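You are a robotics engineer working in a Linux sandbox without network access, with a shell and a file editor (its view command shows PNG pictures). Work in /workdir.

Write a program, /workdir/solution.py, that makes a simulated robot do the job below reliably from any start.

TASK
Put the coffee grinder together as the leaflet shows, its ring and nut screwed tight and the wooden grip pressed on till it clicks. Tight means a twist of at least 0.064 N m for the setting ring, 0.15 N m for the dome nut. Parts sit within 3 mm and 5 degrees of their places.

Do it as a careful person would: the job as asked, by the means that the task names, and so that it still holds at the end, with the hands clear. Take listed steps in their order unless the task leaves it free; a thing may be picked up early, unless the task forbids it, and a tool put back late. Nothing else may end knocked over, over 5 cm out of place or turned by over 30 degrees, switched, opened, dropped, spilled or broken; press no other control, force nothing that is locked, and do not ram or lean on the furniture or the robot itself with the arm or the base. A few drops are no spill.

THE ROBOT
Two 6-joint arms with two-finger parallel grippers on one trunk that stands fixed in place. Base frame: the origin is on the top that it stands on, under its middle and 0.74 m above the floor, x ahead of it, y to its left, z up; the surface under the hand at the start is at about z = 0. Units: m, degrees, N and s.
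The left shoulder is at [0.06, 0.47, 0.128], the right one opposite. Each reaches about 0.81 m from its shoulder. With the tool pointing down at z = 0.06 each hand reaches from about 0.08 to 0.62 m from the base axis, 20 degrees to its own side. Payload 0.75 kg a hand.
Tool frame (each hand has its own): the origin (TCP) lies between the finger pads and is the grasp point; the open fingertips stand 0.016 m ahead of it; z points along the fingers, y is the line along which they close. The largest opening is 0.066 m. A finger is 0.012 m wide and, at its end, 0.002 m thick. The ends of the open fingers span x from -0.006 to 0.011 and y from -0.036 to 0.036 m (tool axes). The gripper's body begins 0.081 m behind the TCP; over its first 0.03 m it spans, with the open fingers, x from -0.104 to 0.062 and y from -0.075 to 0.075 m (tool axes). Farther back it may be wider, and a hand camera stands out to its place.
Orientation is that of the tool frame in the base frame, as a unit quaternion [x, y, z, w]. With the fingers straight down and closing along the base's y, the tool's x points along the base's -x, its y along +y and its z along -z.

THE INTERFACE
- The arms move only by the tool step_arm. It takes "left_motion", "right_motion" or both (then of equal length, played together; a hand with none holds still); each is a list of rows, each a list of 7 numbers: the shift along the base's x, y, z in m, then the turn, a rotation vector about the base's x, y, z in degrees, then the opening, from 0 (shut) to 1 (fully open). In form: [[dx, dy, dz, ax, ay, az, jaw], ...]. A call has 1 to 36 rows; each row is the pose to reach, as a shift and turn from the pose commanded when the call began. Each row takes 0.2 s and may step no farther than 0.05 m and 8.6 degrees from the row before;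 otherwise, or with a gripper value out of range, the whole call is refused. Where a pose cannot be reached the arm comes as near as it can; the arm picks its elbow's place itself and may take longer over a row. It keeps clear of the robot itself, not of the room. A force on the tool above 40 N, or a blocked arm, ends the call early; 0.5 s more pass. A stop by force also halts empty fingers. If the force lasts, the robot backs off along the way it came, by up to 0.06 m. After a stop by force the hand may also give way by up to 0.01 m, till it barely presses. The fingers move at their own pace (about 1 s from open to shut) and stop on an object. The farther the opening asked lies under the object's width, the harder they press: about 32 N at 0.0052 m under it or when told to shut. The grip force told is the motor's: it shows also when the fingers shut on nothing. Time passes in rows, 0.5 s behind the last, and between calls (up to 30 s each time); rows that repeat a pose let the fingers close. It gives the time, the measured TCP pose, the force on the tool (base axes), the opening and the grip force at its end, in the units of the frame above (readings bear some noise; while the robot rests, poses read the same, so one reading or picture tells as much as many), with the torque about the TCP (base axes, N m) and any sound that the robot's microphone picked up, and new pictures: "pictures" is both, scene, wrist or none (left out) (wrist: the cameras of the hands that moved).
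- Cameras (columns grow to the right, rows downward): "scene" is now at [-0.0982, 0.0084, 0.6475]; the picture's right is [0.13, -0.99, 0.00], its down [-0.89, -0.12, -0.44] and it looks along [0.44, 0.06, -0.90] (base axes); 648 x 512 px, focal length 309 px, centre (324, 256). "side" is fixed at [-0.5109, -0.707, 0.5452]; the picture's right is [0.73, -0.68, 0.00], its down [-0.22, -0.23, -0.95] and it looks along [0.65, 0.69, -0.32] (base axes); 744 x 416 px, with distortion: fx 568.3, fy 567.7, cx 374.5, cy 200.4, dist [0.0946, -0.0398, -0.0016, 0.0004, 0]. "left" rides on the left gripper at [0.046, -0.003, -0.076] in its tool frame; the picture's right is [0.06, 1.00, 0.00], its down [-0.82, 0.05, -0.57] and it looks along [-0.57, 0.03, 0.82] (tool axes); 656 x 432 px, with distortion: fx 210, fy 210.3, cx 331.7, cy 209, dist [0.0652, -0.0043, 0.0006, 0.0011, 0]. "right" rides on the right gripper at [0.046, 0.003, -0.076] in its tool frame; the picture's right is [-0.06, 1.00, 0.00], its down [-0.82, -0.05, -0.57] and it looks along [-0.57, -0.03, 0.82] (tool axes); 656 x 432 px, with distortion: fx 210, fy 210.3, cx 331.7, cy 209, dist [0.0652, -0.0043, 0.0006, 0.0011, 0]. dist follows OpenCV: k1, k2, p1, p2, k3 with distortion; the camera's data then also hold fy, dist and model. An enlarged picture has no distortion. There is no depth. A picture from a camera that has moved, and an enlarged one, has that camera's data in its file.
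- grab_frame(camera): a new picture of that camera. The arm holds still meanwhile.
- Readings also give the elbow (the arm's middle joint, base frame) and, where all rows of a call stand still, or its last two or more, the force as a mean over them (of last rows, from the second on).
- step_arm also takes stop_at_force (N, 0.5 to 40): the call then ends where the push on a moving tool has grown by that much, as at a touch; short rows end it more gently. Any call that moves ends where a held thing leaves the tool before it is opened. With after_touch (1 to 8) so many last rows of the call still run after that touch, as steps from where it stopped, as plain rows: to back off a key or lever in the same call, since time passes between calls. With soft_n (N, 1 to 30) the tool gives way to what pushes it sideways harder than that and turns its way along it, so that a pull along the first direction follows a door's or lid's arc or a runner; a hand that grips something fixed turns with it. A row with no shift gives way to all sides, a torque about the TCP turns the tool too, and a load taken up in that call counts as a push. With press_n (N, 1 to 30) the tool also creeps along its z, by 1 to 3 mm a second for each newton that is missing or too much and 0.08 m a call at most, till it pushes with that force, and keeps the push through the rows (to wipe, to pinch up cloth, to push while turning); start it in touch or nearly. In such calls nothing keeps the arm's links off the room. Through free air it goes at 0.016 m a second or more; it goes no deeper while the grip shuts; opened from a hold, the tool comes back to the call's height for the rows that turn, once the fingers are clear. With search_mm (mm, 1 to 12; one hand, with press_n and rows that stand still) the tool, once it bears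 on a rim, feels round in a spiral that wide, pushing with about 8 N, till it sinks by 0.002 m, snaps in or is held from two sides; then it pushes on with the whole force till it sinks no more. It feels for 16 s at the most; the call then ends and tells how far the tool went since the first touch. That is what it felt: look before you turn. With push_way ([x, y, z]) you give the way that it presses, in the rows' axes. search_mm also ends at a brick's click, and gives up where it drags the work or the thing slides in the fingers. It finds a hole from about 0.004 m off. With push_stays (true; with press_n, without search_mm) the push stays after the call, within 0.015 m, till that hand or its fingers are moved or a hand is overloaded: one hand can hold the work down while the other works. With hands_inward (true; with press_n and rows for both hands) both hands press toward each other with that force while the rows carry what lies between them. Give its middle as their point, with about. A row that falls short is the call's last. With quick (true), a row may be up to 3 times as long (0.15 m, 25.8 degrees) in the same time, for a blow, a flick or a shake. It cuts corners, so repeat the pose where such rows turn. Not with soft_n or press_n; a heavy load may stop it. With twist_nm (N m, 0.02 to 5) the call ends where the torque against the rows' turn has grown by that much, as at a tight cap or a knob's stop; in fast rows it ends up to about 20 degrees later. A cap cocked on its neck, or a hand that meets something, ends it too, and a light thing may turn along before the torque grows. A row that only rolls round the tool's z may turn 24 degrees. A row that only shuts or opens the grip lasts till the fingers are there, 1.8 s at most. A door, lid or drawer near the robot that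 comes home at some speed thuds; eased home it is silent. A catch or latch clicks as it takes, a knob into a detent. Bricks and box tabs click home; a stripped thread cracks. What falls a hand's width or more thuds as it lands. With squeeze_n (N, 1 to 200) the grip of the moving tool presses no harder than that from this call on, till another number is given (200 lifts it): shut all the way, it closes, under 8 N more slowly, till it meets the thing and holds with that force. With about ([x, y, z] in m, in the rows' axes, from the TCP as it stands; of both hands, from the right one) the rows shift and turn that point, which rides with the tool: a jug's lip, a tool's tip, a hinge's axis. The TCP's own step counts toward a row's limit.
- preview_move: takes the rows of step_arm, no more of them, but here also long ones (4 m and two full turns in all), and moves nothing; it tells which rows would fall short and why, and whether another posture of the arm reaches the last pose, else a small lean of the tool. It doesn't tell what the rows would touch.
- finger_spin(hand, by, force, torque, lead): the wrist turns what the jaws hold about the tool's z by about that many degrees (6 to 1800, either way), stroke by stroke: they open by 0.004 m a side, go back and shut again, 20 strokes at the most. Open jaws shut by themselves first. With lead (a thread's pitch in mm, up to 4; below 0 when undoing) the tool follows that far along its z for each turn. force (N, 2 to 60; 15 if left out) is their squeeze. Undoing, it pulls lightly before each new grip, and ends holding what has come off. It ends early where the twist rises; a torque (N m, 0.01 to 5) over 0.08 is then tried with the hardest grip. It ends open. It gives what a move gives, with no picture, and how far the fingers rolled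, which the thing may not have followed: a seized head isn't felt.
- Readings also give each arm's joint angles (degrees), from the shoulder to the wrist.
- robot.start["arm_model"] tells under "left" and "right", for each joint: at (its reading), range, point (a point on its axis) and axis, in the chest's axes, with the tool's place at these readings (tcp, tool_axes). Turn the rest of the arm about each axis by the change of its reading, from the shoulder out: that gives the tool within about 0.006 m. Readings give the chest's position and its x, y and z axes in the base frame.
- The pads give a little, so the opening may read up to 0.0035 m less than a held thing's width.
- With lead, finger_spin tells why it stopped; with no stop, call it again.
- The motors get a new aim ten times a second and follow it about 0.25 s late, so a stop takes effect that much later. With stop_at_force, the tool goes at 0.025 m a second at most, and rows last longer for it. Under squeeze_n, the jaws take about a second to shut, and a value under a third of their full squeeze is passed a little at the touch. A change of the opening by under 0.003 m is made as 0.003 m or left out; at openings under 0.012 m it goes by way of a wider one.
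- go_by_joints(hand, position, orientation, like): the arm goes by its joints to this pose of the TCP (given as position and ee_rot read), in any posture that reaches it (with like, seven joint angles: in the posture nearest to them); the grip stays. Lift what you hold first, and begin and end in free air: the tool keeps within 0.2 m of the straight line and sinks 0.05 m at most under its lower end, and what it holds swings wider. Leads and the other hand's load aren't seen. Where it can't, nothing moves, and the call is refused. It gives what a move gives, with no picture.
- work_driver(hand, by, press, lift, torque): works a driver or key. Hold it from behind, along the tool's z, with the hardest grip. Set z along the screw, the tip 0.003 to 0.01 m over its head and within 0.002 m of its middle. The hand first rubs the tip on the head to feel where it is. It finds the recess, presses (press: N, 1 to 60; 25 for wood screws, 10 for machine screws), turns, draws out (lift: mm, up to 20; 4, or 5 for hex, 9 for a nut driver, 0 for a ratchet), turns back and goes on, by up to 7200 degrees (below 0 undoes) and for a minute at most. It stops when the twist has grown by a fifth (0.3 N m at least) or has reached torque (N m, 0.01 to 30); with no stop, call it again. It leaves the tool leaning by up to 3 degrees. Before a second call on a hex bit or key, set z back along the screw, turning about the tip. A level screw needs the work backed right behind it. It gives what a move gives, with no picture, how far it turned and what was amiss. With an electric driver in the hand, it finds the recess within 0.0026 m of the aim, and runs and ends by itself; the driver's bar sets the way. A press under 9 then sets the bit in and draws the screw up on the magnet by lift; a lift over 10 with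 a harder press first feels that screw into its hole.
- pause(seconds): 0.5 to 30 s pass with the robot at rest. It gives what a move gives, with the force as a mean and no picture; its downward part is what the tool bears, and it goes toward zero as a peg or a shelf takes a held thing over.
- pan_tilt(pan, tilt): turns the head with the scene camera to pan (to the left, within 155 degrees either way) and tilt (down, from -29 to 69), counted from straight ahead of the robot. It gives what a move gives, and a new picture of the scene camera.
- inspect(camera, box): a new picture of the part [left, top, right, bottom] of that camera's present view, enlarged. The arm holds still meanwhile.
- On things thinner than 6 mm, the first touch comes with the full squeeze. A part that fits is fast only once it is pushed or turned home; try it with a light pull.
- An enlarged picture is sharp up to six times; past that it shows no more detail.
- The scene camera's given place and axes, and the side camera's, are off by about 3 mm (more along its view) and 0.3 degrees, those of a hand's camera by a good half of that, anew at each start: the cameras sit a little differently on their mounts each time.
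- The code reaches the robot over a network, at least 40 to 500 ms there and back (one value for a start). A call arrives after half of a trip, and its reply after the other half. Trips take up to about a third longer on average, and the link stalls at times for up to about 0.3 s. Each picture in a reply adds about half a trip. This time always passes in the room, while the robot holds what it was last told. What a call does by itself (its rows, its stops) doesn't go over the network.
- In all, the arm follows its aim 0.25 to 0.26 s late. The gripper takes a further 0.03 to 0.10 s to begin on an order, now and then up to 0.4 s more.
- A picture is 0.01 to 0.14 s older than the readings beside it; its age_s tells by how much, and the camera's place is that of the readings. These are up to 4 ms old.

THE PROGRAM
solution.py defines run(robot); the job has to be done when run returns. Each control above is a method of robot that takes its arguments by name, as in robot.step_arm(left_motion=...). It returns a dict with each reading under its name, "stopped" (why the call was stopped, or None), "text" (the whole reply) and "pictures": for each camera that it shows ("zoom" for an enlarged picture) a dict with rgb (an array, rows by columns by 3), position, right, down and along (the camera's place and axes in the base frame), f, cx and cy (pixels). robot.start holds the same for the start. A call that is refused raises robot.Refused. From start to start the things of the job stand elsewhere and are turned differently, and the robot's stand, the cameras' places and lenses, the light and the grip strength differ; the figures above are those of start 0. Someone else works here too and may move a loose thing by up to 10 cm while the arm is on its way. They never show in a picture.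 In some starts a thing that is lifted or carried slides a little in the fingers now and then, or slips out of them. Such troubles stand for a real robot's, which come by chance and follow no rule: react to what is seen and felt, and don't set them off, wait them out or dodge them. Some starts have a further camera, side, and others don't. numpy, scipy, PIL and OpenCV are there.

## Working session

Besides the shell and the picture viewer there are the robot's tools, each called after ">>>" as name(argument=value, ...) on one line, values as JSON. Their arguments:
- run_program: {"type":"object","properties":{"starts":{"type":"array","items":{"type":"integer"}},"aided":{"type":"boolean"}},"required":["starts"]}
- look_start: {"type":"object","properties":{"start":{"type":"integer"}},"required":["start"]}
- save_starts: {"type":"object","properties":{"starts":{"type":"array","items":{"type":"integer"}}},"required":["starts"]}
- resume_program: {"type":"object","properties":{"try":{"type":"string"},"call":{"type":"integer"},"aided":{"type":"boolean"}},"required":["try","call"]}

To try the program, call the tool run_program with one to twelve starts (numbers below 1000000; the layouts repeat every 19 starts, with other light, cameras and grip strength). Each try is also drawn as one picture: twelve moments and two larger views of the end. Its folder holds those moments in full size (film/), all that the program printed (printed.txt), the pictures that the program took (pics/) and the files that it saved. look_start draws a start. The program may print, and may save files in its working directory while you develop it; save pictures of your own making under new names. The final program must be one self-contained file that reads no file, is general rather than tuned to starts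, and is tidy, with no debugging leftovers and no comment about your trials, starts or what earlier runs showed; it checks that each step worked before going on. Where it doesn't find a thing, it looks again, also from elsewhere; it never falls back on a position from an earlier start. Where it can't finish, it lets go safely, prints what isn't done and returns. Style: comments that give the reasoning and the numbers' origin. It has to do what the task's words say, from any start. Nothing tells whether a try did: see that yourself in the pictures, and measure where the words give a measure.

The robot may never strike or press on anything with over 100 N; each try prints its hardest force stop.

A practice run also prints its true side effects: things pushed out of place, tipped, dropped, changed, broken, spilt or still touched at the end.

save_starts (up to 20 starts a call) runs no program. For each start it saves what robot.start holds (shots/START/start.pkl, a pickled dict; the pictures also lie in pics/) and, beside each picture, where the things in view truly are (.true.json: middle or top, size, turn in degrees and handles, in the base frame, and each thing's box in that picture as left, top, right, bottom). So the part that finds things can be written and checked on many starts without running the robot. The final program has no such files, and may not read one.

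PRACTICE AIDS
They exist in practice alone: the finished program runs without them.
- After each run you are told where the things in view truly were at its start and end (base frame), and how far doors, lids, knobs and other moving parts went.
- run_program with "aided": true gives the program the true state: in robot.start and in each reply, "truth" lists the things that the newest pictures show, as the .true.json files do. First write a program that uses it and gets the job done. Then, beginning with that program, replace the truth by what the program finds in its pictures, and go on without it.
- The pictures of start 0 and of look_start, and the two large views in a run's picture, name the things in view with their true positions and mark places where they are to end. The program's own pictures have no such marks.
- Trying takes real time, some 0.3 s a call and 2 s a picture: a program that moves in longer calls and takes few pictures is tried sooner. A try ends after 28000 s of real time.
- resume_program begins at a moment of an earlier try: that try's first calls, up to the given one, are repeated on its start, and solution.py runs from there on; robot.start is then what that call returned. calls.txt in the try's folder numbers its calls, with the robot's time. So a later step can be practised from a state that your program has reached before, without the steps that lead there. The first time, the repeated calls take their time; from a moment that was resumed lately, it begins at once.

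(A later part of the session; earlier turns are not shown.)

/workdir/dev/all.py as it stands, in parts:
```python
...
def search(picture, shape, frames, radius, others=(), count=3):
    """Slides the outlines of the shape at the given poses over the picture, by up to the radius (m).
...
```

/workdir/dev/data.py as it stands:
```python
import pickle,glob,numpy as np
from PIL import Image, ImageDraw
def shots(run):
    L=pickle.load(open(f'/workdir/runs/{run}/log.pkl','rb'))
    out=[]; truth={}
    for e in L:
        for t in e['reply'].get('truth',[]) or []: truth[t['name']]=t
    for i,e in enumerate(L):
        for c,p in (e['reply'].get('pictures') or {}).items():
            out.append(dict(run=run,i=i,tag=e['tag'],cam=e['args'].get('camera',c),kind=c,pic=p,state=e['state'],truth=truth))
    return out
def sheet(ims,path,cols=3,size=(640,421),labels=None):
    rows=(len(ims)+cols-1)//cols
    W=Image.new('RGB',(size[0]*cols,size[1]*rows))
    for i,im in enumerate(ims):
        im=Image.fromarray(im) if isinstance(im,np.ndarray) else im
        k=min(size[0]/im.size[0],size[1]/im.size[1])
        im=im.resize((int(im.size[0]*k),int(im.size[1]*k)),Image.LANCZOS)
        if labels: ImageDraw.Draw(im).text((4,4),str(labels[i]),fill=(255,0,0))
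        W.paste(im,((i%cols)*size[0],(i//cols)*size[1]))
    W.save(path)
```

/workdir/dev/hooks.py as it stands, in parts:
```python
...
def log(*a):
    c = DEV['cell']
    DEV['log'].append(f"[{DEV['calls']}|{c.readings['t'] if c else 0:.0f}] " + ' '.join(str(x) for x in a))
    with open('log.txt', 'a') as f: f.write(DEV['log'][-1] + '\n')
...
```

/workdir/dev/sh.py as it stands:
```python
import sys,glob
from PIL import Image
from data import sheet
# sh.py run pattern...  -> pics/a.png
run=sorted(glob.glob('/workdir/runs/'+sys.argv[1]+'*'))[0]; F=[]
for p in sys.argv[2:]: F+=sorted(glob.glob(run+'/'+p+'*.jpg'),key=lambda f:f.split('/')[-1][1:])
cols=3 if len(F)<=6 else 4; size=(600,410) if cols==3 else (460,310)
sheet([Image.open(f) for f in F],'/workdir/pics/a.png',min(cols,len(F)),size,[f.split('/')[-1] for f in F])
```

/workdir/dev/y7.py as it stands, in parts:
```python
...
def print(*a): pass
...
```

```bash
cd /workdir/runs/034_start127; sed -n 134,160p ../033_start108/log.txt | cut -c1-150; python3 -c "
import sys; sys.path.insert(0,'/workdir/dev')
from PIL import Image
from data import sheet
F=['009_scene','098_left','168_left','212_left','247_left','231_right']
sheet([Image.open('pics/'+f+'.png') for f in F],'/workdir/pics/a.png',3,(600,410),F)"; cat ../../dev/src/78_room.py | head -30; grep -n "ROBOT_BLOCKS" -A6 ../../dev/src/50_arm.py ../../dev/src/60_cell.py | head -30
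```

```text
[88|101]   fit left ring burr 0.70 chi 1 sd 3.2 d [-0.5  0.7 -1.2] [-0.1 -0.5  1. ] f0088_1_l_burr.jpg
[88|101]   fit left ring burr 0.71 chi 2 sd 3.2 d [-0.3  0.7 -1.1] [-0.1 -4.1  6.1] f0088_2_l_burr.jpg
[88|101] -- look_closely
[88|101]    place [111. 615.  13.] {ring burr}
[90|112]   move l n=32 at [160.9 616.   83.2] miss [ 0.8  0.5 -0.1] [ 0.1 -0.1 -0.1] F [-0.7, 1.0, -0.6] w 66.0
[91|112]   fit left ring burr 0.85 chi 1 sd 3.9 d [ 0.5  0.1 -1.1] [ 0.   1.9 -2.7] f0091_3_l_burr.jpg
[91|112]   fit left ring burr 0.79 chi 1 sd 3.9 d [ 0.5  0.1 -1. ] [ 0.   0.7 -1. ] f0091_4_l_burr.jpg
[91|112]   fit left ring burr 0.81 chi 5 sd 3.9 d [ 0.5  0.1 -1. ] [ -0.    7.4 -10.5] f0091_5_l_burr.jpg
[92|112]   fit left ring burr 0.84 chi 0 sd 3.9 d [-0.   0.1 -0.4] [ 0.  -0.1  0.1] f0092_6_l_burr.jpg
[92|112]    again ring burr tilt 0 0.85 -> 0.85 False
[92|112] -- accept left hand
[92|112]    accept ring burr 0.85 209 tilt 0
[93|112]   fit left ring burr 0.85 chi 0 sd 3.9 d [-0.   0.1 -0.3] [ 0.1  0.  -0. ] f0093_7_l_burr.jpg
[93|112] ring burr: believed [117.4 616.3   0.9] yaw 46.5 lean 0.1 | true(93) [118. 615.   0.] yaw -133.0 tilt 0 top 0.024
[93|112] checkpoint 01 real 295
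[93|112] ===== prepare
[93|112] left dq [-0.5  -0.04 -0.1   3.6   1.33  4.98] base [1.58 5.35 0.13] cam [-1.03 -0.85 -1.8 ] sd [2.08 1.6  0.52] [0.17 0.14 0.24] trim [ 0.07 
[93|112] right dq [ 0.07 -0.08 -0.31 -0.33 -1.99  0.35] base [-13.66   0.56  -0.26] cam [-0.19 -0.83 -0.13] sd [3.57 2.5  1.31] [0.21 0.25 0.22] trim 
[93|112] checkpoint 02 real 295
[93|112] ===== drawer in
[93|112] -- tell_front
[94|112] grinder body: believed [321.2 195.9  -0.1] yaw 118.7 lean 0.1 | true(94) [327. 197.   0.] yaw 119.0 tilt 0 top 0.098
[94|112] -- plan_work_place
[94|112]    plan [321. 196.  -0.] yaw 119 -> [215. 150.  -0.] yaw 99 set() left hand
[94|112] -- drag_body left hand
[94|112] -- close_on left hand grinder body
[94|112]    grasp lean -0 facing -61
# ---------------------------------------------------------------------------------------------
# The work place. Both hands have to reach the grinder, and the drawer needs a free run.
# ---------------------------------------------------------------------------------------------

def drawer_at(cell, out, up=0.0):
    """The drawer's pose when it stands out by so much. Shut, its front lies on the body's wall."""
    return cell.frame_of(BODY) @ pose((0, -0.0184 - out, DRAWER.seat + up))


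def drawer_run(cell):
    return {'in': [drawer_at(cell, 0.047), drawer_at(cell, 0.12, -0.008), drawer_at(cell, 0.12, 0.03)]}


def slide(start, end, count):
    step = gap(start, end)
    return [nudged(start, step * share) for share in np.linspace(0, 1, count)]


def in_the_way(things, start, end, margin):
    """The things that the body would sweep between two poses, that would stand in the drawer's run,
    or that would be too near the grinder to be taken later."""
    owners, rods = things
    sweep = []
    for frame in slide(start, end, 10):
        flat = np.abs((rods[:, :2] - frame[:2, 3]) @ frame[:2, :2]) - 0.06
        sweep.append(norm(np.maximum(flat, 0), axis=1) + np.minimum(flat.max(axis=1), 0) - rods[:, 3])
    swept = np.min(sweep, axis=0) < np.minimum(0.012, sweep[0] - MM)
    flat = (rods[:, :2] - end[:2, 3]) @ end[:2, :2]
    run = norm(np.maximum(np.abs(flat - (0, -0.12)) - (0.042, 0.062), 0), axis=1) - rods[:, 3] < margin
    near = norm(flat, axis=1) - rods[:, 3] < KEEP_OUT + margin + 0.015 * (owners == CRANK)  # the hand lies across the crank
../../dev/src/60_cell.py:6:ROBOT_BLOCKS = np.array([post(54, 0, 35), post(40, 35, 80), post(26, 80, 200, x=-15), post(28, 200, 330, x=-45)]
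../../dev/src/60_cell.py-7-                        + [b for y in (470, -470) for b in (post(100, 0, 20, 60, y), post(72, 20, 175, 60, y), block(-140, 0, y - 55, y + 55, 0, 75))])
../../dev/src/60_cell.py-8-# The robot's guard keeps a hand farther from the arms' feet than their bulk does (mapped with preview_move).
../../dev/src/60_cell.py-9-GUARDED = np.array([b for y in (470, -470) for b in (post(120, 0, 60, 60, y), post(104, 60, 93, 60, y))])
../../dev/src/60_cell.py-10-TABLE = 'table'
../../dev/src/60_cell.py-11-
../../dev/src/60_cell.py-12-
--
../../dev/src/60_cell.py:104:        least = block_distance(points, np.r_[ROBOT_BLOCKS, GUARDED, self.clutter[near]])
../../dev/src/60_cell.py-105-        if TABLE not in without:
../../dev/src/60_cell.py-106-            least = np.minimum(least, points[..., 2])
../../dev/src/60_cell.py-107-        for part in self.things():
../../dev/src/60_cell.py-108-            frame, carrier = self.frame_of(part), self.carriers[part]
../../dev/src/60_cell.py-109-            middle = apply(frame, part.shape.middle)
../../dev/src/60_cell.py-110-            if part not in without and not (carrier in self.arms and carrier in without) and norm(middle - np.clip(middle, low, high)) < part.shape.reach:
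```

View /workdir/pics/a.png

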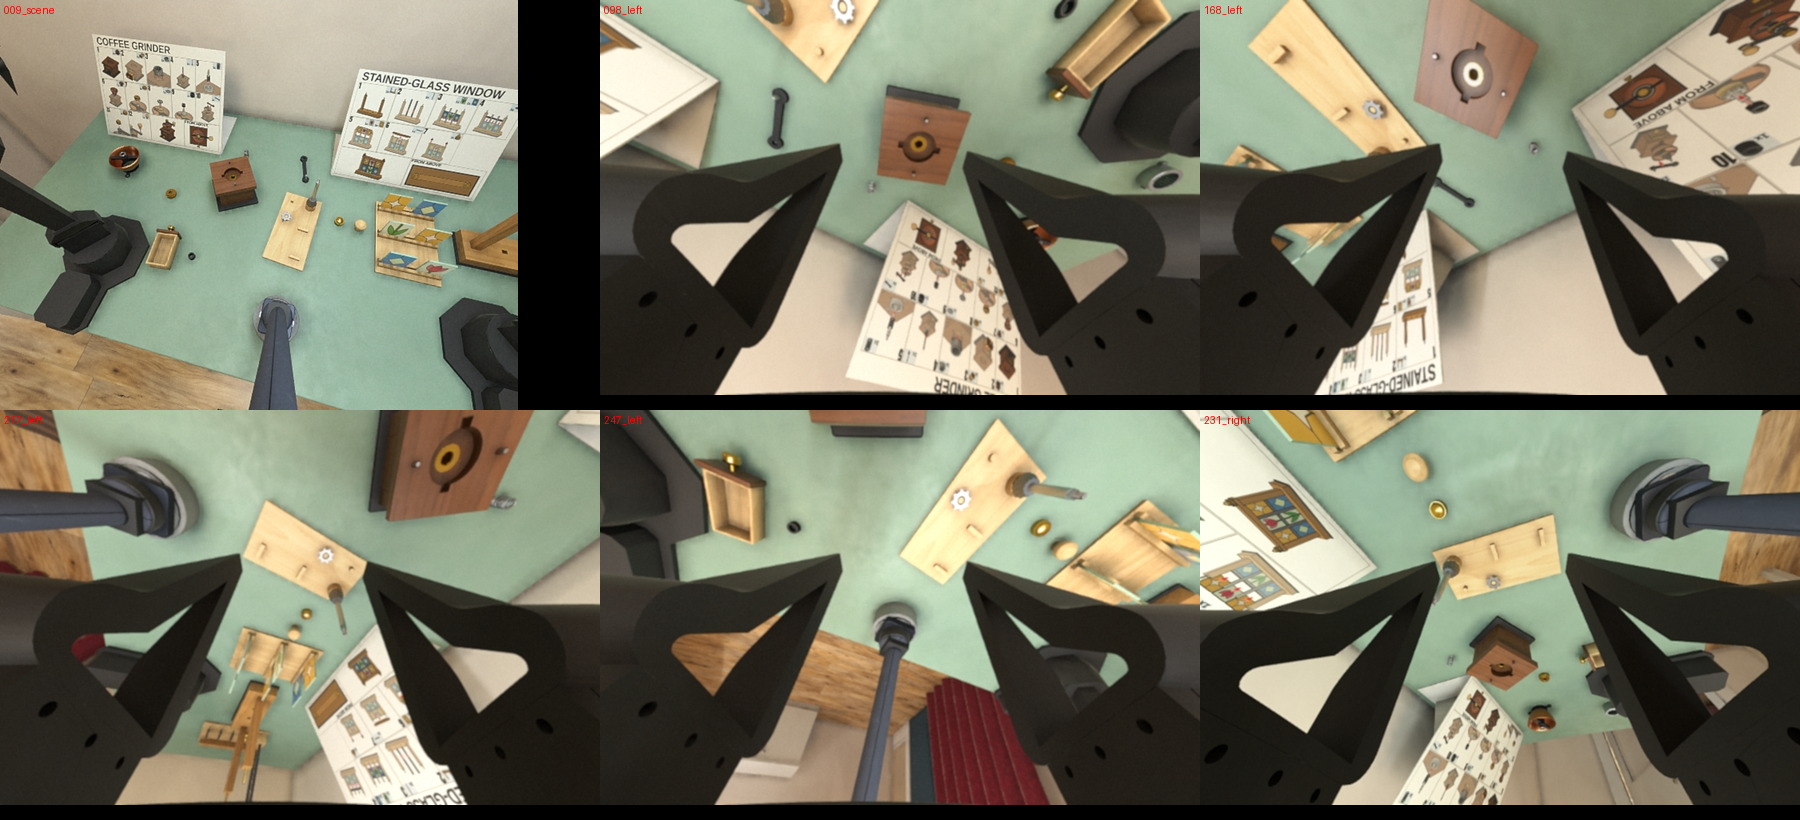

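```bash
cd /workdir/runs; awk 'index($0,"===== shaft 0"){f=1} f' 034_start116/log.txt | cut -c1-190 | head -48; echo; awk 'index($0,"===== drop dome nut"){f=1} f' 034_start118/log.txt | grep "DROP\|place\|again\|accept \|TROUBLE\|fit .* nut" | cut -c1-130 | head -40
```

```text
[157|267] ===== shaft 0 [0 0 0]
[157|267] -- put_on burr shaft ring burr
[157|267] -- close_on right hand burr shaft
[157|267]    grasp lean 15 facing 43
[159|278]   move l n=29 at [227.3 674.4 298.8] miss [ 0.2 -0.7  2. ] [ 0.6 -0.1  0.1] F [-0.8, -0.8, -2.3] w 55.5
[161|286]   move r n=26 at [ 334.5 -169.8  172.7] miss [0.6 0.1 0.7] [-0.4  0.3  0.1] F [1.8, 1.8, 1.8] w 25.8
[162|286]   fit right burr shaft 0.61 chi 0 sd 1.7 d [-0.2 -0.5 -0.5] [-0.1  0.2 -0.4] f0162_0_r_shaft.jpg
[163|288]   move r n=2 at [ 334.2 -169.6  150.3] miss [0.6 0.6 0.2] [-0.2  0.1 -0.3] F [0.7, -0.1, -0.8] w 25.8
[164|288]   fit right burr shaft 0.58 chi 1 sd 0.3 d [-0.  -0.1 -0.2] [-0. -0. -0.] f0164_1_r_shaft.jpg
[165|290]   move r n=4 at [ 332.6 -169.5  111.2] miss [-0.8  0.6 -0.4] [ 0.3 -0.1  0.4] F [0.4, 0.9, -1.6] w 25.8
[166|292]   move r n=1 at [ 333.9 -170.9  110.8] miss [ 0.3 -0.8  1.1] [-0.1 -0.3 -0.2] F [-0.2, 0.7, -1.0] w 25.8
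[167|293]   move r n=1 at [ 332.4 -169.7  110. ] miss [-1.1  0.4  0.4] [ 0.1 -0.   0.4] F [0.5, 2.1, 1.5] w 25.8
[168|294] burr shaft: believed [ 332.5 -169.4    8. ] yaw -91.3 lean 0.3 | true(168) [ 340. -168.    8.] yaw -92.0 tilt 0 top 0.142
[169|297]   move r n=4 at [ 331.9 -171.7  137.5] miss [-0.6 -1.9 -4.4] [-0.5  0.3 -0.1] F [0.5, 0.9, 0.6] w 4.6
[170|297]   fit right burr shaft 0.24 chi 1 sd 4.4 d [0.6 2.6 3.2] [-2.8  1.6 -0.8] f0170_2_r_shaft.jpg
[171|297]   fit right burr shaft 0.36 chi 10 sd 9.8 d [-1.2 -8.5  0.9] [-1.7 -0.5 -0.2] f0171_3_r_shaft.jpg
[172|302]   move r n=12 at [258.2  51.4 217.6] miss [ 0.5 -0.6  0.5] [-0.4 -0.  -0.1] F [-3.1, -7.1, -6.0] w 4.6
[173|302]   fit right burr shaft 0.41 chi 9 sd 10.4 d [ -1.8 -11.9  -4.4] [ 1.4 -0.2 -0.8] f0173_4_r_shaft.jpg
[174|302]   fit right grinder body 0.86 chi 3 sd 0.5 d [-0.7 -0.4 -0.2] [ 0.  -0.2  0. ] f0174_5_r_body.jpg
[175|302]   fit right ring burr 0.68 chi 2 sd 0.4 d [-0.5 -0.2 -0. ] [0.  0.  0.1] f0175_6_r_burr.jpg
[176|302]   fit scene burr shaft 0.15 chi 0 sd 0.7 d [0.  0.4 0.6] [-0.2  0.2 -0.2] f0176_7_s_shaft.jpg
[177|305]   move r n=1 at [259.9  59.7 215.3] miss [-0.4 -0.2 -0.4] [-0.1 -0.1  0.2] F [-3.2, -7.4, -5.9] w 4.6
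[178|307]   move r n=3 at [259.8  61.7 214.7] miss [-0.8  0.9 21.8] [ 2.8 -1.1 -0.1] F [4.2, 10.6, 15.7] w 4.6
[179|308]   move r n=2 at [260.1  57.5 193.4] miss [-0.3 -2.4  0.7] [-0.  -0.2  0. ] F [-4.8, -9.3, -4.0] w 4.9
[180|310]   move r n=1 at [260.5  60.7 191.2] miss [ 0.3  0.9 -1.4] [-0.1  0.1  0.1] F [3.6, 6.4, 5.5] w 4.9
[180|310] -- lower right hand
[181|311]   move r n=1 at [259.6  59.  176.5] miss [-0.4 -0.6 -9.7] [-1.   0.7 -0.4] F [1.1, 2.6, -1.1] w 4.9
[182|313]   move r n=1 at [259.7  59.3 170.3] miss [ -0.4  -0.3 -10.9] [-0.9  0.6 -0.3] F [0.3, 0.3, -0.9] w 4.9
[183|314]   move r n=1 at [259.4  59.5 169.9] miss [-0.7 -0.2 -6.3] [-0.5  0.4 -0.1] F [-0.8, 0.8, -0.8] w 4.9
[184|316]   move r n=1 at [259.5  60.2 169.2] miss [-0.7  0.3 -2. ] [-0.1  0.2 -0.1] F [-1.2, -2.6, -0.2] w 4.9
[185|317]   move r n=1 at [260.1  60.9 163.7] miss [-0.1  1.  -2.6] [ 0.1  0.1 -0.2] F [3.4, 8.1, 6.1] w 4.9
[186|319]   move r n=1 at [259.9  60.2 157.1] miss [-0.3  0.4 -4.1] [-0.2  0.3 -0.1] F [3.0, 5.6, 3.5] w 4.9
[187|320]   move r n=1 at [260.1  60.6 154.4] miss [-0.1  0.8 -4. ] [-0.2  0.  -0.1] F [2.0, 7.2, 3.6] w 4.9
[187|320]    lowered to -8.0
[188|320]   fit right burr shaft 0.32 chi 3 sd 3.5 d [-0.9 -3.6 -6.4] [ 4.1  2.9 -2.8] f0188_8_r_shaft.jpg
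[189|320]   fit right burr shaft 0.35 chi 10 sd 10.1 d [-3.6  7.2 -1.4] [ 1.5  5.9 -6.3] f0189_9_r_shaft.jpg
[189|320] burr shaft: believed [257.9  52.6  46. ] yaw -60.7 lean 0.2 | true(189) [251.  11.  73.] yaw -41.0 tilt 61 top 0.173
[191|324]   move r n=3 at [259.3  59.7 191.3] miss [-0.8 -0.1 -0.7] [-0.2  0.1 -0.1] F [0.3, 0.6, 0.4] w 14.8
[192|324]   fit right burr shaft 0.21 chi 1 sd 0.7 d [ 0.1 -0.1 -0.1] [-1.4  0.3  0.4] f0192_0_r_shaft.jpg
[193|324]   fit scene burr shaft 0.17 chi 2 sd 0.7 d [-0.4  0.   0. ] [ 0.1  1.8 -1.1] f0193_1_s_shaft.jpg
[193|324] -- back_off
[195|335]   move r n=31 at [ 220.4 -682.5  293. ] miss [ 2.1  0.9 -3.5] [0.3 0.5 0.2] F [2.0, -1.5, 0.9] w 14.8
[195|335] -- survey
[198|336]   fit scene grinder body 0.88 chi 0 sd 1.0 d [-0.1  0.4 -0.1] [-0.  0.  0.] f0198_2_s_body.jpg
[199|336]   fit scene parts board 0.21 chi 16 sd 0.9 d [ 1.5  3.1 -1.9] [0.  0.3 0.6] f0199_3_s_board.jpg
[200|336]   fit scene copper hopper 0.85 chi 0 sd 0.9 d [ 0.1  0.  -0.1] [-0. -0. -0.] f0200_4_s_hopper.jpg
[201|336]   fit scene star washer 0.12 chi 7 sd 0.9 d [ 0.9  2.1 -1.3] [-0.  0. -0.] f0201_5_s_washer.jpg
[202|336]   fit scene crank 0.89 chi 0 sd 1.0 d [-0.  -0.  -0.1] [ 0.  0. -0.] f0202_6_s_crank.jpg

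[630|970]   fit left dome nut 0.72 chi 1 sd 1.5 d [0.1 0.8 0.7] [ 0.   0.1 -0.1] f0630_3_l_nut.jpg
[632|972]   fit left dome nut 0.56 chi 0 sd 0.3 d [ 0.  -0.  -0.1] [ 0.  -0.4  0.3] f0632_4_l_nut.jpg
[637|978]   fit left dome nut 0.70 chi 0 sd 1.2 d [ 0.  -0.2 -0.1] [ 2.1  0.8 -0.5] f0637_5_l_nut.jpg
[637|978] DROP dome nut at row 3 [399.  -4. 168.]
[653|997]   fit scene dome nut 0.86 chi 0 sd 2.7 d [-0.1  0.2 -0.1] [-0.  -1.8 -2.9] f0653_5_s_nut.jpg
[653|997]   fit scene dome nut 0.83 chi 4 sd 2.8 d [ 4.9 -3.4  2.1] [ 0.  -1.2 -2. ] f0653_6_s_nut.jpg
[653|997]   fit scene dome nut 0.71 chi 3 sd 2.9 d [-0.1 -0.3 -0.8] [-4.7 -2.1 -1.2] f0653_7_s_nut.jpg
[653|997]   fit scene dome nut 0.64 chi 2 sd 2.9 d [-0.2 -0.3 -0.5] [-3.8  2.2  4.6] f0653_8_s_nut.jpg
[653|997]   fit scene dome nut 0.66 chi 5 sd 2.9 d [ 1.   0.3 -1.1] [-4.3 -6.5 -7.8] f0653_9_s_nut.jpg
[653|997]   fit scene dome nut 0.68 chi 1 sd 2.8 d [-0.2  0.3 -0.1] [ 0.8 -1.4 -3.6] f0653_0_s_nut.jpg
[653|997]   fit scene dome nut 0.69 chi 0 sd 2.8 d [-0.2  0.1  0.3] [0.9 0.  2.8] f0653_1_s_nut.jpg
[653|997]   fit scene dome nut 0.68 chi 2 sd 2.8 d [-0.5 -0.3  0.7] [0.5 5.5 3.3] f0653_2_s_nut.jpg
[653|997]   fit scene dome nut 0.73 chi 0 sd 2.8 d [ 0.2  0.2 -0.2] [ 0.4 -1.5 -0.5] f0653_3_s_nut.jpg
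[653|997]   fit scene dome nut 0.64 chi 0 sd 2.8 d [ 0.1 -0.1  0.1] [-1.3 -1.2 -1.5] f0653_4_s_nut.jpg
[653|997]   fit scene dome nut 0.68 chi 0 sd 2.8 d [-0.2  0.1 -0.1] [0.3 2.4 0.8] f0653_5_s_nut.jpg
[653|997]   fit scene dome nut 0.80 chi 1 sd 2.8 d [-0.2 -0.3  0.4] [-2.2 -0.7  0.5] f0653_6_s_nut.jpg
[653|997]   fit scene dome nut 0.81 chi 7 sd 2.8 d [ 1.6 -6.7  3.7] [-2.2 -0.9  0.4] f0653_7_s_nut.jpg
[656|997]   fit scene dome nut 0.88 chi 0 sd 2.7 d [-0.1  0.2 -0.1] [-0.  -1.8 -3. ] f0656_8_s_nut.jpg
[656|997]   fit scene dome nut 0.85 chi 4 sd 2.8 d [ 4.9 -3.4  2. ] [ 0.  -1.1 -1.8] f0656_9_s_nut.jpg
[656|997]   fit scene dome nut 0.70 chi 3 sd 2.9 d [-0.1 -0.3 -0.8] [-4.7 -1.9 -1.1] f0656_0_s_nut.jpg
[656|997]   fit scene dome nut 0.73 chi 6 sd 2.9 d [ 1.2  0.3 -1.1] [-4.5 -6.8 -8.8] f0656_1_s_nut.jpg
[656|997]   fit scene dome nut 0.66 chi 0 sd 2.8 d [-0.1  0.1  0.2] [ 0.9 -0.   2.3] f0656_2_s_nut.jpg
[656|997]   fit scene dome nut 0.68 chi 1 sd 2.8 d [-0.1  0.3 -0.1] [ 0.9 -1.8 -3.6] f0656_3_s_nut.jpg
[656|997]   fit scene dome nut 0.69 chi 2 sd 2.8 d [-0.5 -0.3  0.8] [0.4 5.8 2.3] f0656_4_s_nut.jpg
[656|997]   fit scene dome nut 0.73 chi 0 sd 2.8 d [ 0.   0.2 -0.2] [ 0.4 -0.4  0.4] f0656_5_s_nut.jpg
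[656|997]   fit scene dome nut 0.64 chi 0 sd 2.8 d [ 0.1 -0.1  0.1] [-1.1 -1.4 -1.4] f0656_6_s_nut.jpg
[656|997]   fit scene dome nut 0.70 chi 1 sd 2.8 d [-0.3  0.1 -0.1] [0.3 3.  1.2] f0656_7_s_nut.jpg
[656|997]   fit scene dome nut 0.81 chi 1 sd 2.8 d [-0.1 -0.3  0.4] [-2.2 -0.6  1.4] f0656_8_s_nut.jpg
[656|997]   fit scene dome nut 0.83 chi 7 sd 2.8 d [ 1.7 -6.7  3.7] [-2.3 -0.3  2. ] f0656_9_s_nut.jpg
[662|997]    place [444.  45.  10.] {dome nut}
[670|1041]    again dome nut tilt 175 0.57 -> 0.55 False
[671|1041]    again dome nut tilt 0 0.56 -> 0.52 False
[672|1041]    again dome nut tilt 125 0.48 -> 0.35 False
[672|1041]    place [281. -60.  10.] {dome nut}
[677|1061]    place [ 483. -552.   12.] {dome nut}
[680|1070]    place [ 457. -461.    9.] {dome nut}
[682|1074]    place [ 360. -516.   13.] {dome nut}
[689|1094]   fit left dome nut 0.83 chi 0 sd 2.8 d [0.3 0.  0. ] [ 0.   0.2 -0.3] f0689_0_l_nut.jpg
[689|1094]   fit left dome nut 0.69 chi 23 sd 2.8 d [ 1.2 12.5  8. ] [-0.1 -0.1  0.1] f0689_1_l_nut.jpg
[689|1094]   fit left dome nut 0.65 chi 0 sd 2.9 d [0.6 0.1 0.8] [-0.2 -0.6  0.3] f0689_2_l_nut.jpg
```

```bash
cd /workdir/dev; python3 sh.py 034_start116 f0164 f0170 f0171 f0173 f0176 f0189; grep -n "TROUBLE\|lowered\|===== shaft\|fit.*shaft" ../runs/033_start116/log.txt | sed -n 1,30p | cut -c1-150
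```

```text
40:[18|14]   fit scene burr shaft 0.72 chi 1 sd 2.1 d [ 1.2 -1.6  0.8] [0.3 1.1 1.1] f0018_4_s_shaft.jpg
43:[19|14]   fit scene burr shaft 0.73 chi 1 sd 2.1 d [ 1.2 -1.6  0.8] [0.3 1.1 1.1] f0019_5_s_shaft.jpg
141:[80|142] TROUBLE the grinder body is not where it was
148:[88|152]   fit scene burr shaft 0.73 chi 0 sd 0.9 d [-0. -0. -0.] [ 0.  -0.  -0.1] f0088_3_s_shaft.jpg
258:[173|301]    lowered to 14.0
264:[177|310]    lowered to 0.1
271:[181|313] ===== shaft in
277:[186|332]   fit right burr shaft 0.52 chi 4 sd 1.7 d [ 1.4 -1.8 -1.5] [-0.1  2.  -0.8] f0186_0_r_shaft.jpg
279:[188|334]   fit right burr shaft 0.54 chi 1 sd 0.4 d [ 0.2 -0.2  0.1] [-0.   0.2  0. ] f0188_1_r_shaft.jpg
284:[193|341]   fit right burr shaft 0.56 chi 1 sd 4.4 d [0.6 0.2 0.7] [-0.5 -3.3  1.8] f0193_2_r_shaft.jpg
286:[195|346]   fit right burr shaft 0.56 chi 0 sd 3.2 d [-0.2 -0.2 -0.4] [ 0.1 -0.5  0.1] f0195_3_r_shaft.jpg
289:[198|346]   fit scene burr shaft 0.38 chi 1 sd 0.4 d [-0.1 -0.4  0.1] [-0.  -0.  -0.1] f0198_6_s_shaft.jpg
304:[211|367]    lowered to 0.3
305:[212|367]   fit right burr shaft 0.53 chi 0 sd 3.2 d [-0.1 -1.1 -2.8] [ 1.6 -0.4  0.1] f0212_7_r_shaft.jpg
308:[215|371]   fit right burr shaft 0.52 chi 0 sd 0.7 d [ 0.1  0.  -0.2] [ 0.1  0.2 -0.2] f0215_8_r_shaft.jpg
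327:[229|394]   fit right burr shaft 0.58 chi 0 sd 0.4 d [-0.1  0.1 -0.1] [-0.1 -0.2  0.1] f0229_4_r_shaft.jpg
353:[253|434]    lowered to 1.2
378:[274|474]   fit left burr shaft 0.00 chi 0 sd 0.4 d [0. 0. 0.] [0. 0. 0.] f0274_2_l_shaft.jpg
400:[294|506]    lowered to 1.2
422:[311|546] TROUBLE the setting ring has slipped out of the fingers
475:[348|596] TROUBLE the setting ring has slipped out of the fingers
535:[393|662]   fit right burr shaft 0.41 chi 9 sd 0.5 d [-1.2  0.5  0.1] [ 0.2 -0.3  7. ] f0393_3_r_shaft.jpg
549:[405|682]    lowered to -0.1
612:[471|824]   fit left burr shaft 0.53 chi 0 sd 0.5 d [ 0.2 -0.  -0. ] [-0.1  3.3 -2.9] f0471_7_l_shaft.jpg
623:[480|840]    lowered to 24.9
631:[486|852]    lowered to 0.7
654:[503|882]   fit left burr shaft 0.54 chi 1 sd 0.3 d [0.1 0.2 0.2] [ 0.1 -0.1  0. ] f0503_5_l_shaft.jpg
666:[513|899]    lowered to -0.3
676:[520|906]   fit left burr shaft 0.78 chi 4 sd 0.3 d [0.1 0.3 0.2] [ 0.2 -0.4  0.4] f0520_9_l_shaft.jpg
692:[536|944]   fit right burr shaft 0.65 chi 1 sd 0.3 d [-0.   0.1  0.2] [0.1 0.  0. ] f0536_5_r_shaft.jpg
```

View /workdir/pics/a.png

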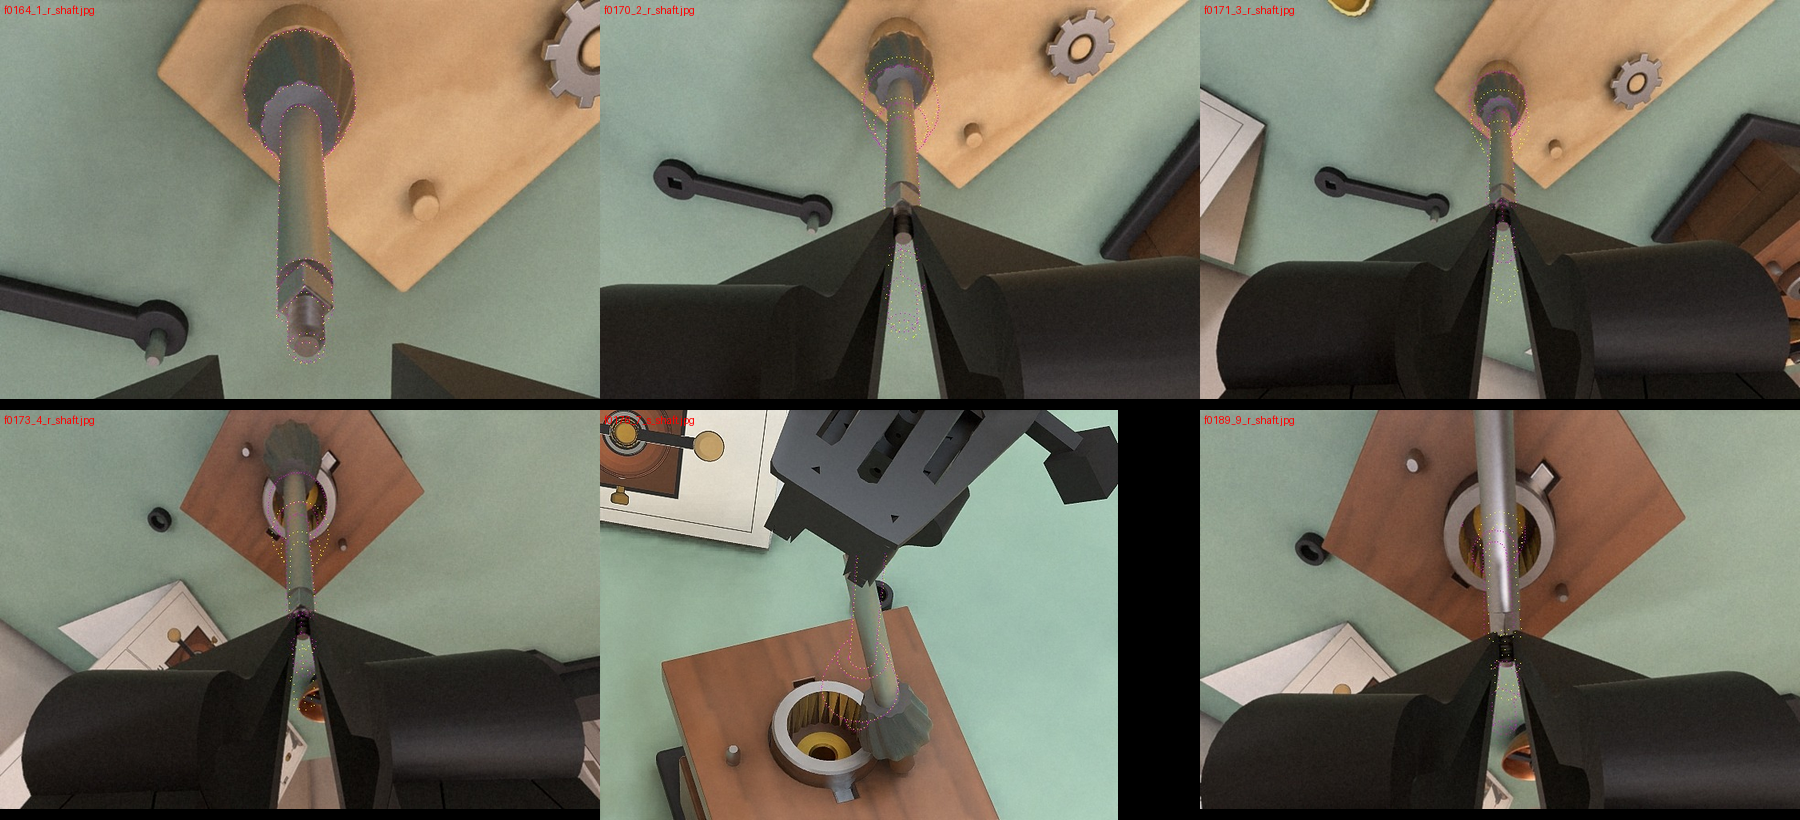

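```bash
cd /workdir/dev; sed -n '/    def send/,$p' src/50_arm.py; sed -n '/    def look/,$p' src/60_cell.py; grep -n "w 4\|w 5\|w 6\.\|w 7\|w 8\|w 9" ../runs/034_start123/log.txt | awk '{print $NF}' | sort -n | uniq -c | head -20 | tr '\n' ';'; sed -n 160,172p ../runs/034_start116/calls.txt
```

```text
    def send(self, frames, **options):
        """Commands the poses in turn. Tells whether the arm went through them all."""
        dense = [self.command]
        for frame in frames:
            start, step = dense[-1], gap(dense[-1], frame)
            count = int(max(norm(step[:3]) / 0.048, norm(step[3:]) / rad(8.4))) + 1
            dense += [nudged(start, step * (k + 1) / count) for k in range(count)]
        for first in range(1, len(dense), 21):  # less than half a turn in one call
            chunk = dense[first:first + 21]
            steps = [gap(self.command, frame) for frame in chunk]
            rows = [[*step[:3].tolist(), *deg(step[3:]).tolist(), float(self.opening / WIDEST)] for step in steps]
            reply = self.cell.call('step_arm', **{self.name + '_motion': rows}, **options)
            self.command = chunk[-1]
            if self.load and self.width() < self.load.width_at(inv(self.carried()[1])) / 3:
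                self.command, self.command_known, part = self.reading(), False, self.load
                self.cell.lose(part)
                raise Trouble(f'the {part} has slipped out of the fingers')
            if reply['stopped'] or 'out of reach' in reply['text']:
                self.command, self.command_known = self.reading(), False
                return False
            if 'press_n' in options:
                self.command, self.command_known = self.reading(), False
        return True

    def follow(self, path, free=True, **options):
        """Takes the joints along a path, each aim leading its joint by the lag. At the end the aims
        go to where the joints carry no friction, or they would creep on."""
        start = at = self.joints()
        ways, aims = np.zeros(6), []
        for q in path:
            moves = np.abs(q - at) > rad(0.05)
            ways, at = np.where(moves, np.sign(q - at), ways), np.where(moves, q, at)
            aims.append(at - self.lag(at, ways))
        aims += [aims[-1]] * 2 + [at - self.lag(at, 0)]
        done = self.send([self.links(q)[1] for q in aims], **options)
        self.trim_doubt += np.diag(rad([0.02, 0.015]) ** 2) * (1 + 30 * np.abs(at - start)[1:3].sum())
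        if done and free:
            # A Kalman step for each joint that was to move; every move also ends 0.12 degrees off at random.
            slope = np.column_stack([np.abs(ways), -ways])
            shared = np.einsum('jab,jb->ja', self.trim_doubt, slope)
            gain = shared / (np.sum(shared * slope, axis=1, keepdims=True) + rad(0.12) ** 2)
            self.trim += gain * np.clip(self.joints() - at, -rad(0.8), rad(0.8))[:, None]
            self.trim_doubt -= gain[:, :, None] * shared[:, None]
        return done

    def line(self, frame, speed=0.1, **options):
        """Goes straight to a pose."""
        start = self.tool()
        step = gap(start, frame)
        count = int(max(norm(step[:3]) / (0.2 * speed), norm(step[3:]) / rad(6))) + 1
        path = [self.joints_for(nudged(start, step * (k + 1) / count)) for k in range(count)]
        beyond = np.maximum(LOWEST - path, path - HIGHEST) > rad([0.7, 3, 4, 3, 4, 3])
        if beyond.any() or np.abs(np.diff([self.joints()] + path, axis=0)).max() > rad(40):
            raise Trouble(f'the {self} cannot go straight there')
        return self.follow(path, **options)

    def miss(self, frame, point=GRIP_POINT):
        """How far a point of the tool is from where it would be at the given pose."""
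        return apply(self.tool(), point) - apply(frame, point)

    def settle(self, frame, within, point=GRIP_POINT, height=1.5 * MM, tries=6):
        """Every move ends about half a millimetre off at random, so it is repeated till it is good."""
        for _ in range(tries):
            miss = self.miss(frame, point)
            if norm(miss[:2]) < within and abs(miss[2]) < height and norm(gap(self.tool(), frame)[3:]) < rad(0.8):
                return True
            if not self.line(frame):
                raise Trouble(f'the {self} met something')
        return False

    def grip(self, opening, squeeze=200):
        self.opening = float(np.clip(opening, 0, WIDEST))
        self.send([self.command] * 2, squeeze_n=squeeze)
        self.trim_doubt[1:3, 0, 0] += rad(0.15) ** 2  # the load may change

    def roll(self):
        return self.side * self.joints()[5]

    def turn(self, angle, **options):
        """Rolls the last joint alone, so that the hand stays where it is."""
        count = int(abs(angle) / rad(7)) + 1
        return self.send([self.command @ pose(axes=rz(each)) for each in np.linspace(0, angle, count + 1)[1:]] + [self.command @ pose(axes=rz(angle))], **options)

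    def bears(self):
        """The upward force on the tool."""
        return self.cell.readings[self.name + '_contact_force'][2]

    def twist(self):
        """The torque against a clockwise turn, as the motors tell it."""
        return -np.dot(self.cell.readings[self.name + '_wrist_torque'], self.reading()[:3, 2])

    def resume(self):
        """After a stop the commanded pose isn't known well; a move by joints sets it anew."""
        if not self.command_known:
            q = self.joints()
            frame = self.links(q - self.lag(q, 0))[1]
            like = deg(np.insert(q, 2, 0)).tolist()
            try:
                self.cell.call('go_by_joints', hand=self.name, position=frame[:3, 3].tolist(),
                               orientation=Rotation.from_matrix(frame[:3, :3]).as_quat().tolist(), like=like)
                self.command, self.command_known = frame, True
            except self.cell.robot.Refused:
                pass

    # Finding a way

    def room(self, path):
        """The least distance to anything at each of the joint angles."""
        opening = max(self.width(), self.opening)
        return self.cell.distance(np.array([self.balls(q, opening, self.carried()) for q in path]), (self,))

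    def raised(self, q, height, bow):
        """Joint angles that lift the tool to a height, drawn in as far as that takes. It rises
        straight (0), or in a bow toward the shoulder (1) or away from the grinder (2)."""
        frame, corners = self.tool(q), [q]
        inward = unit((self.shoulder - frame[:3, 3]) * (1, 1, 0))
        if bow:
            frame = shifted(frame, 0.05 * (inward if bow == 1 else unit((frame - self.cell.frame_of(BODY))[:3, 3] * (1, 1, 0))))
        rise = max(height - frame[2, 3], 0)
        for up in np.linspace(0, rise, int(np.ceil(rise / 0.075)) + 1)[1:]:
            frames = (shifted(frame, UP * up + inward * back) for back in np.arange(0, 0.3, 0.03))
            corners += [self.joints_for(each) for each in itertools.islice(filter(self.reaches, frames), 1)]
        return corners

    def between(self, corners):
        """Joint angles along the corners, in steps that fit a row."""
        path = []
        for a, b in zip(corners, corners[1:]):
            marks = [self.links(q)[1] for q in np.linspace(a, b, 7)]
            steps = np.array([gap(*pair) for pair in zip(marks, marks[1:])])
            count = int(6 * max(norm(steps[:, :3], axis=1).max() / 0.042, norm(steps[:, 3:], axis=1).max() / rad(8))) + 1
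            path += list(np.linspace(a, b, count + 1)[1:]) if np.abs(a - b).max() > 1e-6 else []
        return path or [corners[-1]]

    def detour(self, start, goal, spare):
        """Grows a tree of free moves from either end, toward postures picked by chance, till the two meet."""
        trees = [[start]], [[goal]]
        for _ in range(300):
            aim = np.clip(start + CHANCE.random() * (goal - start) + CHANCE.normal(0, rad(25), 6), LOWEST, HIGHEST)
            arrived = []
            for tree in trees:
                branch = min(tree, key=lambda corners: norm((corners[-1] - aim) * (3, 3, 2, 1, 1, 0.5)))
                path = self.between([branch[-1], aim])
                free = int(np.cumprod(spare(branch[-1], path) > -3 * MM).sum())
                tree += [branch + [path[free - 1]]] * bool(free)
                arrived += [tree[-1]] * (free == len(path))
            if len(arrived) == 2:
                return self.between(arrived[0] + arrived[1][-2::-1])
        raise Trouble(f'the {self} finds no free way')

    def way_to(self, goal):
        """The lowest way that keeps 25 mm from everything, or else the widest. Near its ends it may be as tight as they are."""
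        def spare(first, path):
            checks = [q for pair in zip([first] + path, path) for q in np.linspace(*pair, 3)[1:]]
            passed = np.array([self.tool(q)[:3, 3] for q in checks])
            needed = np.min([room - 3 * MM + 0.08 * norm(passed - place, axis=1) for room, place in ends], axis=0)
            return (self.room(checks) - np.minimum(needed, 0.025)).reshape(-1, 2).min(axis=1)

        start, options = self.joints(), []
        ends = [(self.room([q])[0], self.tool(q)[:3, 3]) for q in (start, goal)]
        ways = itertools.product(range(2 + (BODY in self.cell.carriers)), (0, *np.arange(0.1, 0.4, 0.04)), range(3))
        if self.load:  # it is carried low, so that it doesn't fall far should it slip
            ways = sorted(ways, key=lambda way: 0.03 * way[0] + max(way[1], 0.3 * (way[2] == 2)))
        for bow, height, route in ways:
            up, down = self.raised(start, height, bow), self.raised(goal, height, bow)[::-1]
            far, near = sorted((up[-1], down[0]), key=lambda q: -q[1])
            # Straight across, or swinging round at the shorter reach, or folded up as when parked.
            across = [[], [np.r_[far[0], near[1:]]], [np.r_[q[0], FOLDED, q[5]] for q in (up[-1], down[0])]][route]
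            path = self.between(up + across + down)
            options.append((spare(start, path).min(), path))
            if options[-1][0] >= 0:
                break
        least, path = max(options, key=lambda option: option[0])
        return path if least > -0.012 or self.room(path).min() > 0.005 else self.detour(start, goal, spare)

    def travel(self, frame, opening=None):
        """Goes to a pose through free air."""
        if not self.reaches(frame):
            raise Trouble(f'the {self} does not reach there')
        self.resume()
        if opening is not None and not self.load:
            self.opening = min(opening, WIDEST)
        path = self.way_to(self.joints_for(frame))
        before = path[-2] if len(path) > 1 else self.joints()
        if not self.follow(path[:-1] + [before + (path[-1] - before) * share for share in (0.6, 0.9, 1)]):
            raise Trouble(f'the {self} was stopped on its way')

    def park(self):
        """Swings the hand out to its own side, where it hides nothing from the head."""
        frame = self.tool(np.r_[rad(-50), FOLDED, 0])
        if norm(self.miss(frame)) > 0.05:
            self.travel(frame)
    def look(self, arm, part, least=0.45):
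        """Takes an enlarged picture of a part and fits it there. Tells whether it was seen."""
        _, doubt = self.belief.expect(lambda values: inv(self.eye(arm)(values)) @ self.frame_of(part, values))
        picture = self.picture(arm, apply(self.frame_of(part), part.hull), 3 * np.sqrt(np.linalg.eigvalsh(doubt[:3, :3])[-1]) + 3 * MM)
        return picture is not None and self.fit(arm, picture, part, least)[0] >= least

    def in_sight(self, arm, picture, part):
        """How many points of a part's outline a picture should show, and what share of the outline that is."""
        eye = self.eye(arm, picture)(self.belief.values)
        outline = Outline(picture, part.shape, inv(eye) @ self.frame_of(part), self.in_front(part, eye, None), most=10 ** 6)
        return len(outline.points), len(outline.points) / max(outline.whole, 1)

    def learn_mount(self, arm):
        """The fingers show where a hand's camera sits."""
        shape = fingers(arm.width(), 45)
        picture = self.picture(arm, apply(arm.tool(), shape.corners[shape.corners[:, 2] > 0]), 0.012)

        def view(values):
            return inv(values[arm.name + ' camera'])

        expected, doubt = self.belief.expect(view)
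        starts = [expected] + [frame for _, frame in search(picture, shape, [expected], 6 * MM)]
        frame, score, told = max((refine([picture], shape, start, expected, doubt, slack=3 * MM) for start in starts), key=lambda fit: fit[1])
        self.last_fit = (arm, picture, Part('fingers', [slab(0, 1, 0, 1, 0, 1)], []), frame, expected, (), score, 0, 0)
        self.last_fit[2].shape = shape
        if score > 0.5:
            self.belief.learn(view, frame, told, np.linalg.solve(doubt, gap(expected, frame)), spread(0.2, 0.05))


def steps_within(limit, step):
    count = int(limit / step + 0.5)
    return np.arange(-count, count + 1) * step
      1 0.013;      2 0.036;      2 0.04;      1 0.06;      2 0.188;      7 5.0;      1 5.1;      2 8.9;     31 9.0;     60 9.2;      3 41.3;      5 41.4;      6 41.8;      9 42.0;      1 43.7;     11 43.9;      3 46.5;      4 48.0;      2 51.4;     12 53.2;160 283.3 s step_arm
161 285.5 s step_arm
162 285.7 s inspect
163 287.6 s step_arm
164 287.8 s inspect
165 290.0 s step_arm
166 291.5 s step_arm
167 293.0 s step_arm
168 294.5 s step_arm
169 296.6 s step_arm
170 296.7 s inspect
171 297.1 s inspect
172 301.7 s step_arm
```

```bash
cd /workdir/runs; cat > ../dev/q1.py <<'EOF'
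import glob,re,collections
S=collections.defaultdict(list)
for d in sorted(glob.glob('/workdir/runs/03[234]_*')):
    L=open(d+'/log.txt').read().split('\n')
    for i,l in enumerate(L):
        m=re.search(r'-- close_on (\w+) hand (.*)',l)
        if not m or 'body' in l: continue
        part=m.group(2)
        for j in range(i+1,min(i+40,len(L))):
            if 'TROUBLE' in L[j]: break
            if f'] {part}: believed' in L[j]:
                sc=[]; 
                for k in range(j+1,j+6):
                    mm=re.search(r'fit \w+ '+part+r' ([\d.]+) chi (\d+)',L[k])
                    if mm: sc.append(float(mm.group(1)))
                    elif sc: break
                if sc:
                    S[part].append(max(sc))
                    if sc[0]<0.45: print(d[-12:],L[j].split(']')[0],part,sc)
                break
for p,v in S.items(): v=sorted(v); print(p,len(v),v[:4],v[len(v)//2])
EOF
python3 ../dev/q1.py; awk 'index($0,"===== drop dome nut"){f=1} f' 034_start118/log.txt | grep "place\|again\|accept \|TROUBLE\|fit [lr].* nut" | sed -n 4,75p | grep -v "0\.[0-7][0-9] chi" | cut -c1-130 | head -44; cd ../dev; python3 sh.py 034_start118 f066[3-9] f067[0-2] f0689_0
```

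```text
034_start116 [168|294 burr shaft [0.24, 0.36]
grounds drawer 26 [0.51, 0.6, 0.61, 0.62] 0.68
ring burr 23 [0.71, 0.73, 0.74, 0.75] 0.79
burr shaft 84 [0.36, 0.45, 0.48, 0.52] 0.65
spring 17 [0.64, 0.68, 0.68, 0.75] 0.78
copper hopper 12 [0.55, 0.57, 0.58, 0.6] 0.62
setting ring 17 [0.72, 0.74, 0.74, 0.76] 0.78
star washer 14 [0.54, 0.58, 0.61, 0.63] 0.65
spacer 17 [0.66, 0.66, 0.69, 0.69] 0.78
crank 19 [0.66, 0.68, 0.72, 0.74] 0.8
dome nut 26 [0.51, 0.66, 0.66, 0.68] 0.72
wooden grip 19 [0.68, 0.7, 0.72, 0.73] 0.83
[662|997]    place [444.  45.  10.] {dome nut}
[670|1041]    again dome nut tilt 175 0.57 -> 0.55 False
[671|1041]    again dome nut tilt 0 0.56 -> 0.52 False
[672|1041]    again dome nut tilt 125 0.48 -> 0.35 False
[672|1041]    place [281. -60.  10.] {dome nut}
[677|1061]    place [ 483. -552.   12.] {dome nut}
[680|1070]    place [ 457. -461.    9.] {dome nut}
[682|1074]    place [ 360. -516.   13.] {dome nut}
[689|1094]   fit left dome nut 0.83 chi 0 sd 2.8 d [0.3 0.  0. ] [ 0.   0.2 -0.3] f0689_0_l_nut.jpg
[692|1094]   fit left dome nut 0.86 chi 0 sd 2.8 d [-0.4  0.1  0.1] [ 0.   0.2 -0.3] f0692_5_l_nut.jpg
[697|1094]   fit left dome nut 0.86 chi 11 sd 3.0 d [8.5 5.5 2.9] [ 0.3 -0.9  0.8] f0697_6_l_nut.jpg
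[697|1094]   fit left dome nut 0.91 chi 11 sd 3.0 d [10.1  1.   0.1] [-0.  -0.9  0.8] f0697_7_l_nut.jpg
[697|1094]   fit left dome nut 0.97 chi 10 sd 3.0 d [8.2 4.2 2.1] [-0.4  1.  -2.2] f0697_8_l_nut.jpg
[697|1094]   fit left dome nut 0.88 chi 12 sd 3.0 d [10.4  2.2  0.6] [-0.2 -2.1 -1. ] f0697_9_l_nut.jpg
[697|1094]   fit left dome nut 0.89 chi 7 sd 3.0 d [7.1 3.5 1.8] [-0.3  0.3 -1.7] f0697_0_l_nut.jpg
[698|1094]   fit left dome nut 0.90 chi 11 sd 3.0 d [9.8 2.1 0.7] [-0.3 -1.   1. ] f0698_4_l_nut.jpg
[698|1094]    place [ 219. -585.   12.] {dome nut}
[702|1115]    place [525. 167.  11.] {dome nut}
[712|1146]   fit right dome nut 0.87 chi 0 sd 2.7 d [ 0.1 -0.1  0. ] [ 0.   0.8 -1. ] f0712_6_r_nut.jpg
[715|1146]   fit right dome nut 0.85 chi 0 sd 2.7 d [-0.3 -0.2 -0.1] [-0.   1.  -1.4] f0715_1_r_nut.jpg
[721|1146]    place [ -82. -382.   10.] {dome nut}
[723|1158]    place [-76. 323.  12.] {dome nut}
[728|1180]    place [ 429. -384.   13.] {dome nut}
[740|1214]   fit left dome nut 1.00 chi 9 sd 2.9 d [ 7.9 -2.9 -1.3] [ 1.9  5.6 -0.7] f0740_1_l_nut.jpg
[740|1214]   fit left dome nut 1.00 chi 9 sd 2.9 d [ 7.7 -3.  -1.2] [ 2.1  6.1 -0.8] f0740_2_l_nut.jpg
[740|1214]   fit left dome nut 1.00 chi 9 sd 2.9 d [ 7.6 -3.  -1.2] [ 2.1  6.1 -0.7] f0740_3_l_nut.jpg
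[743|1214]   fit left dome nut 1.00 chi 9 sd 2.9 d [ 7.6 -2.9 -1.2] [ 2.1  5.9 -0.7] f0743_8_l_nut.jpg
[743|1214]   fit left dome nut 1.00 chi 9 sd 2.8 d [ 7.6 -3.  -1.3] [ 2.1  6.  -0.7] f0743_9_l_nut.jpg
[743|1214]   fit left dome nut 1.00 chi 9 sd 2.9 d [ 7.7 -2.9 -1.3] [ 2.1  6.  -0.8] f0743_0_l_nut.jpg
[746|1214]    place [140. 679.  12.] {dome nut}
[748|1225]    place [471. 651.  13.] {dome nut}
[750|1230]    place [511. 122.  14.] {dome nut}
```

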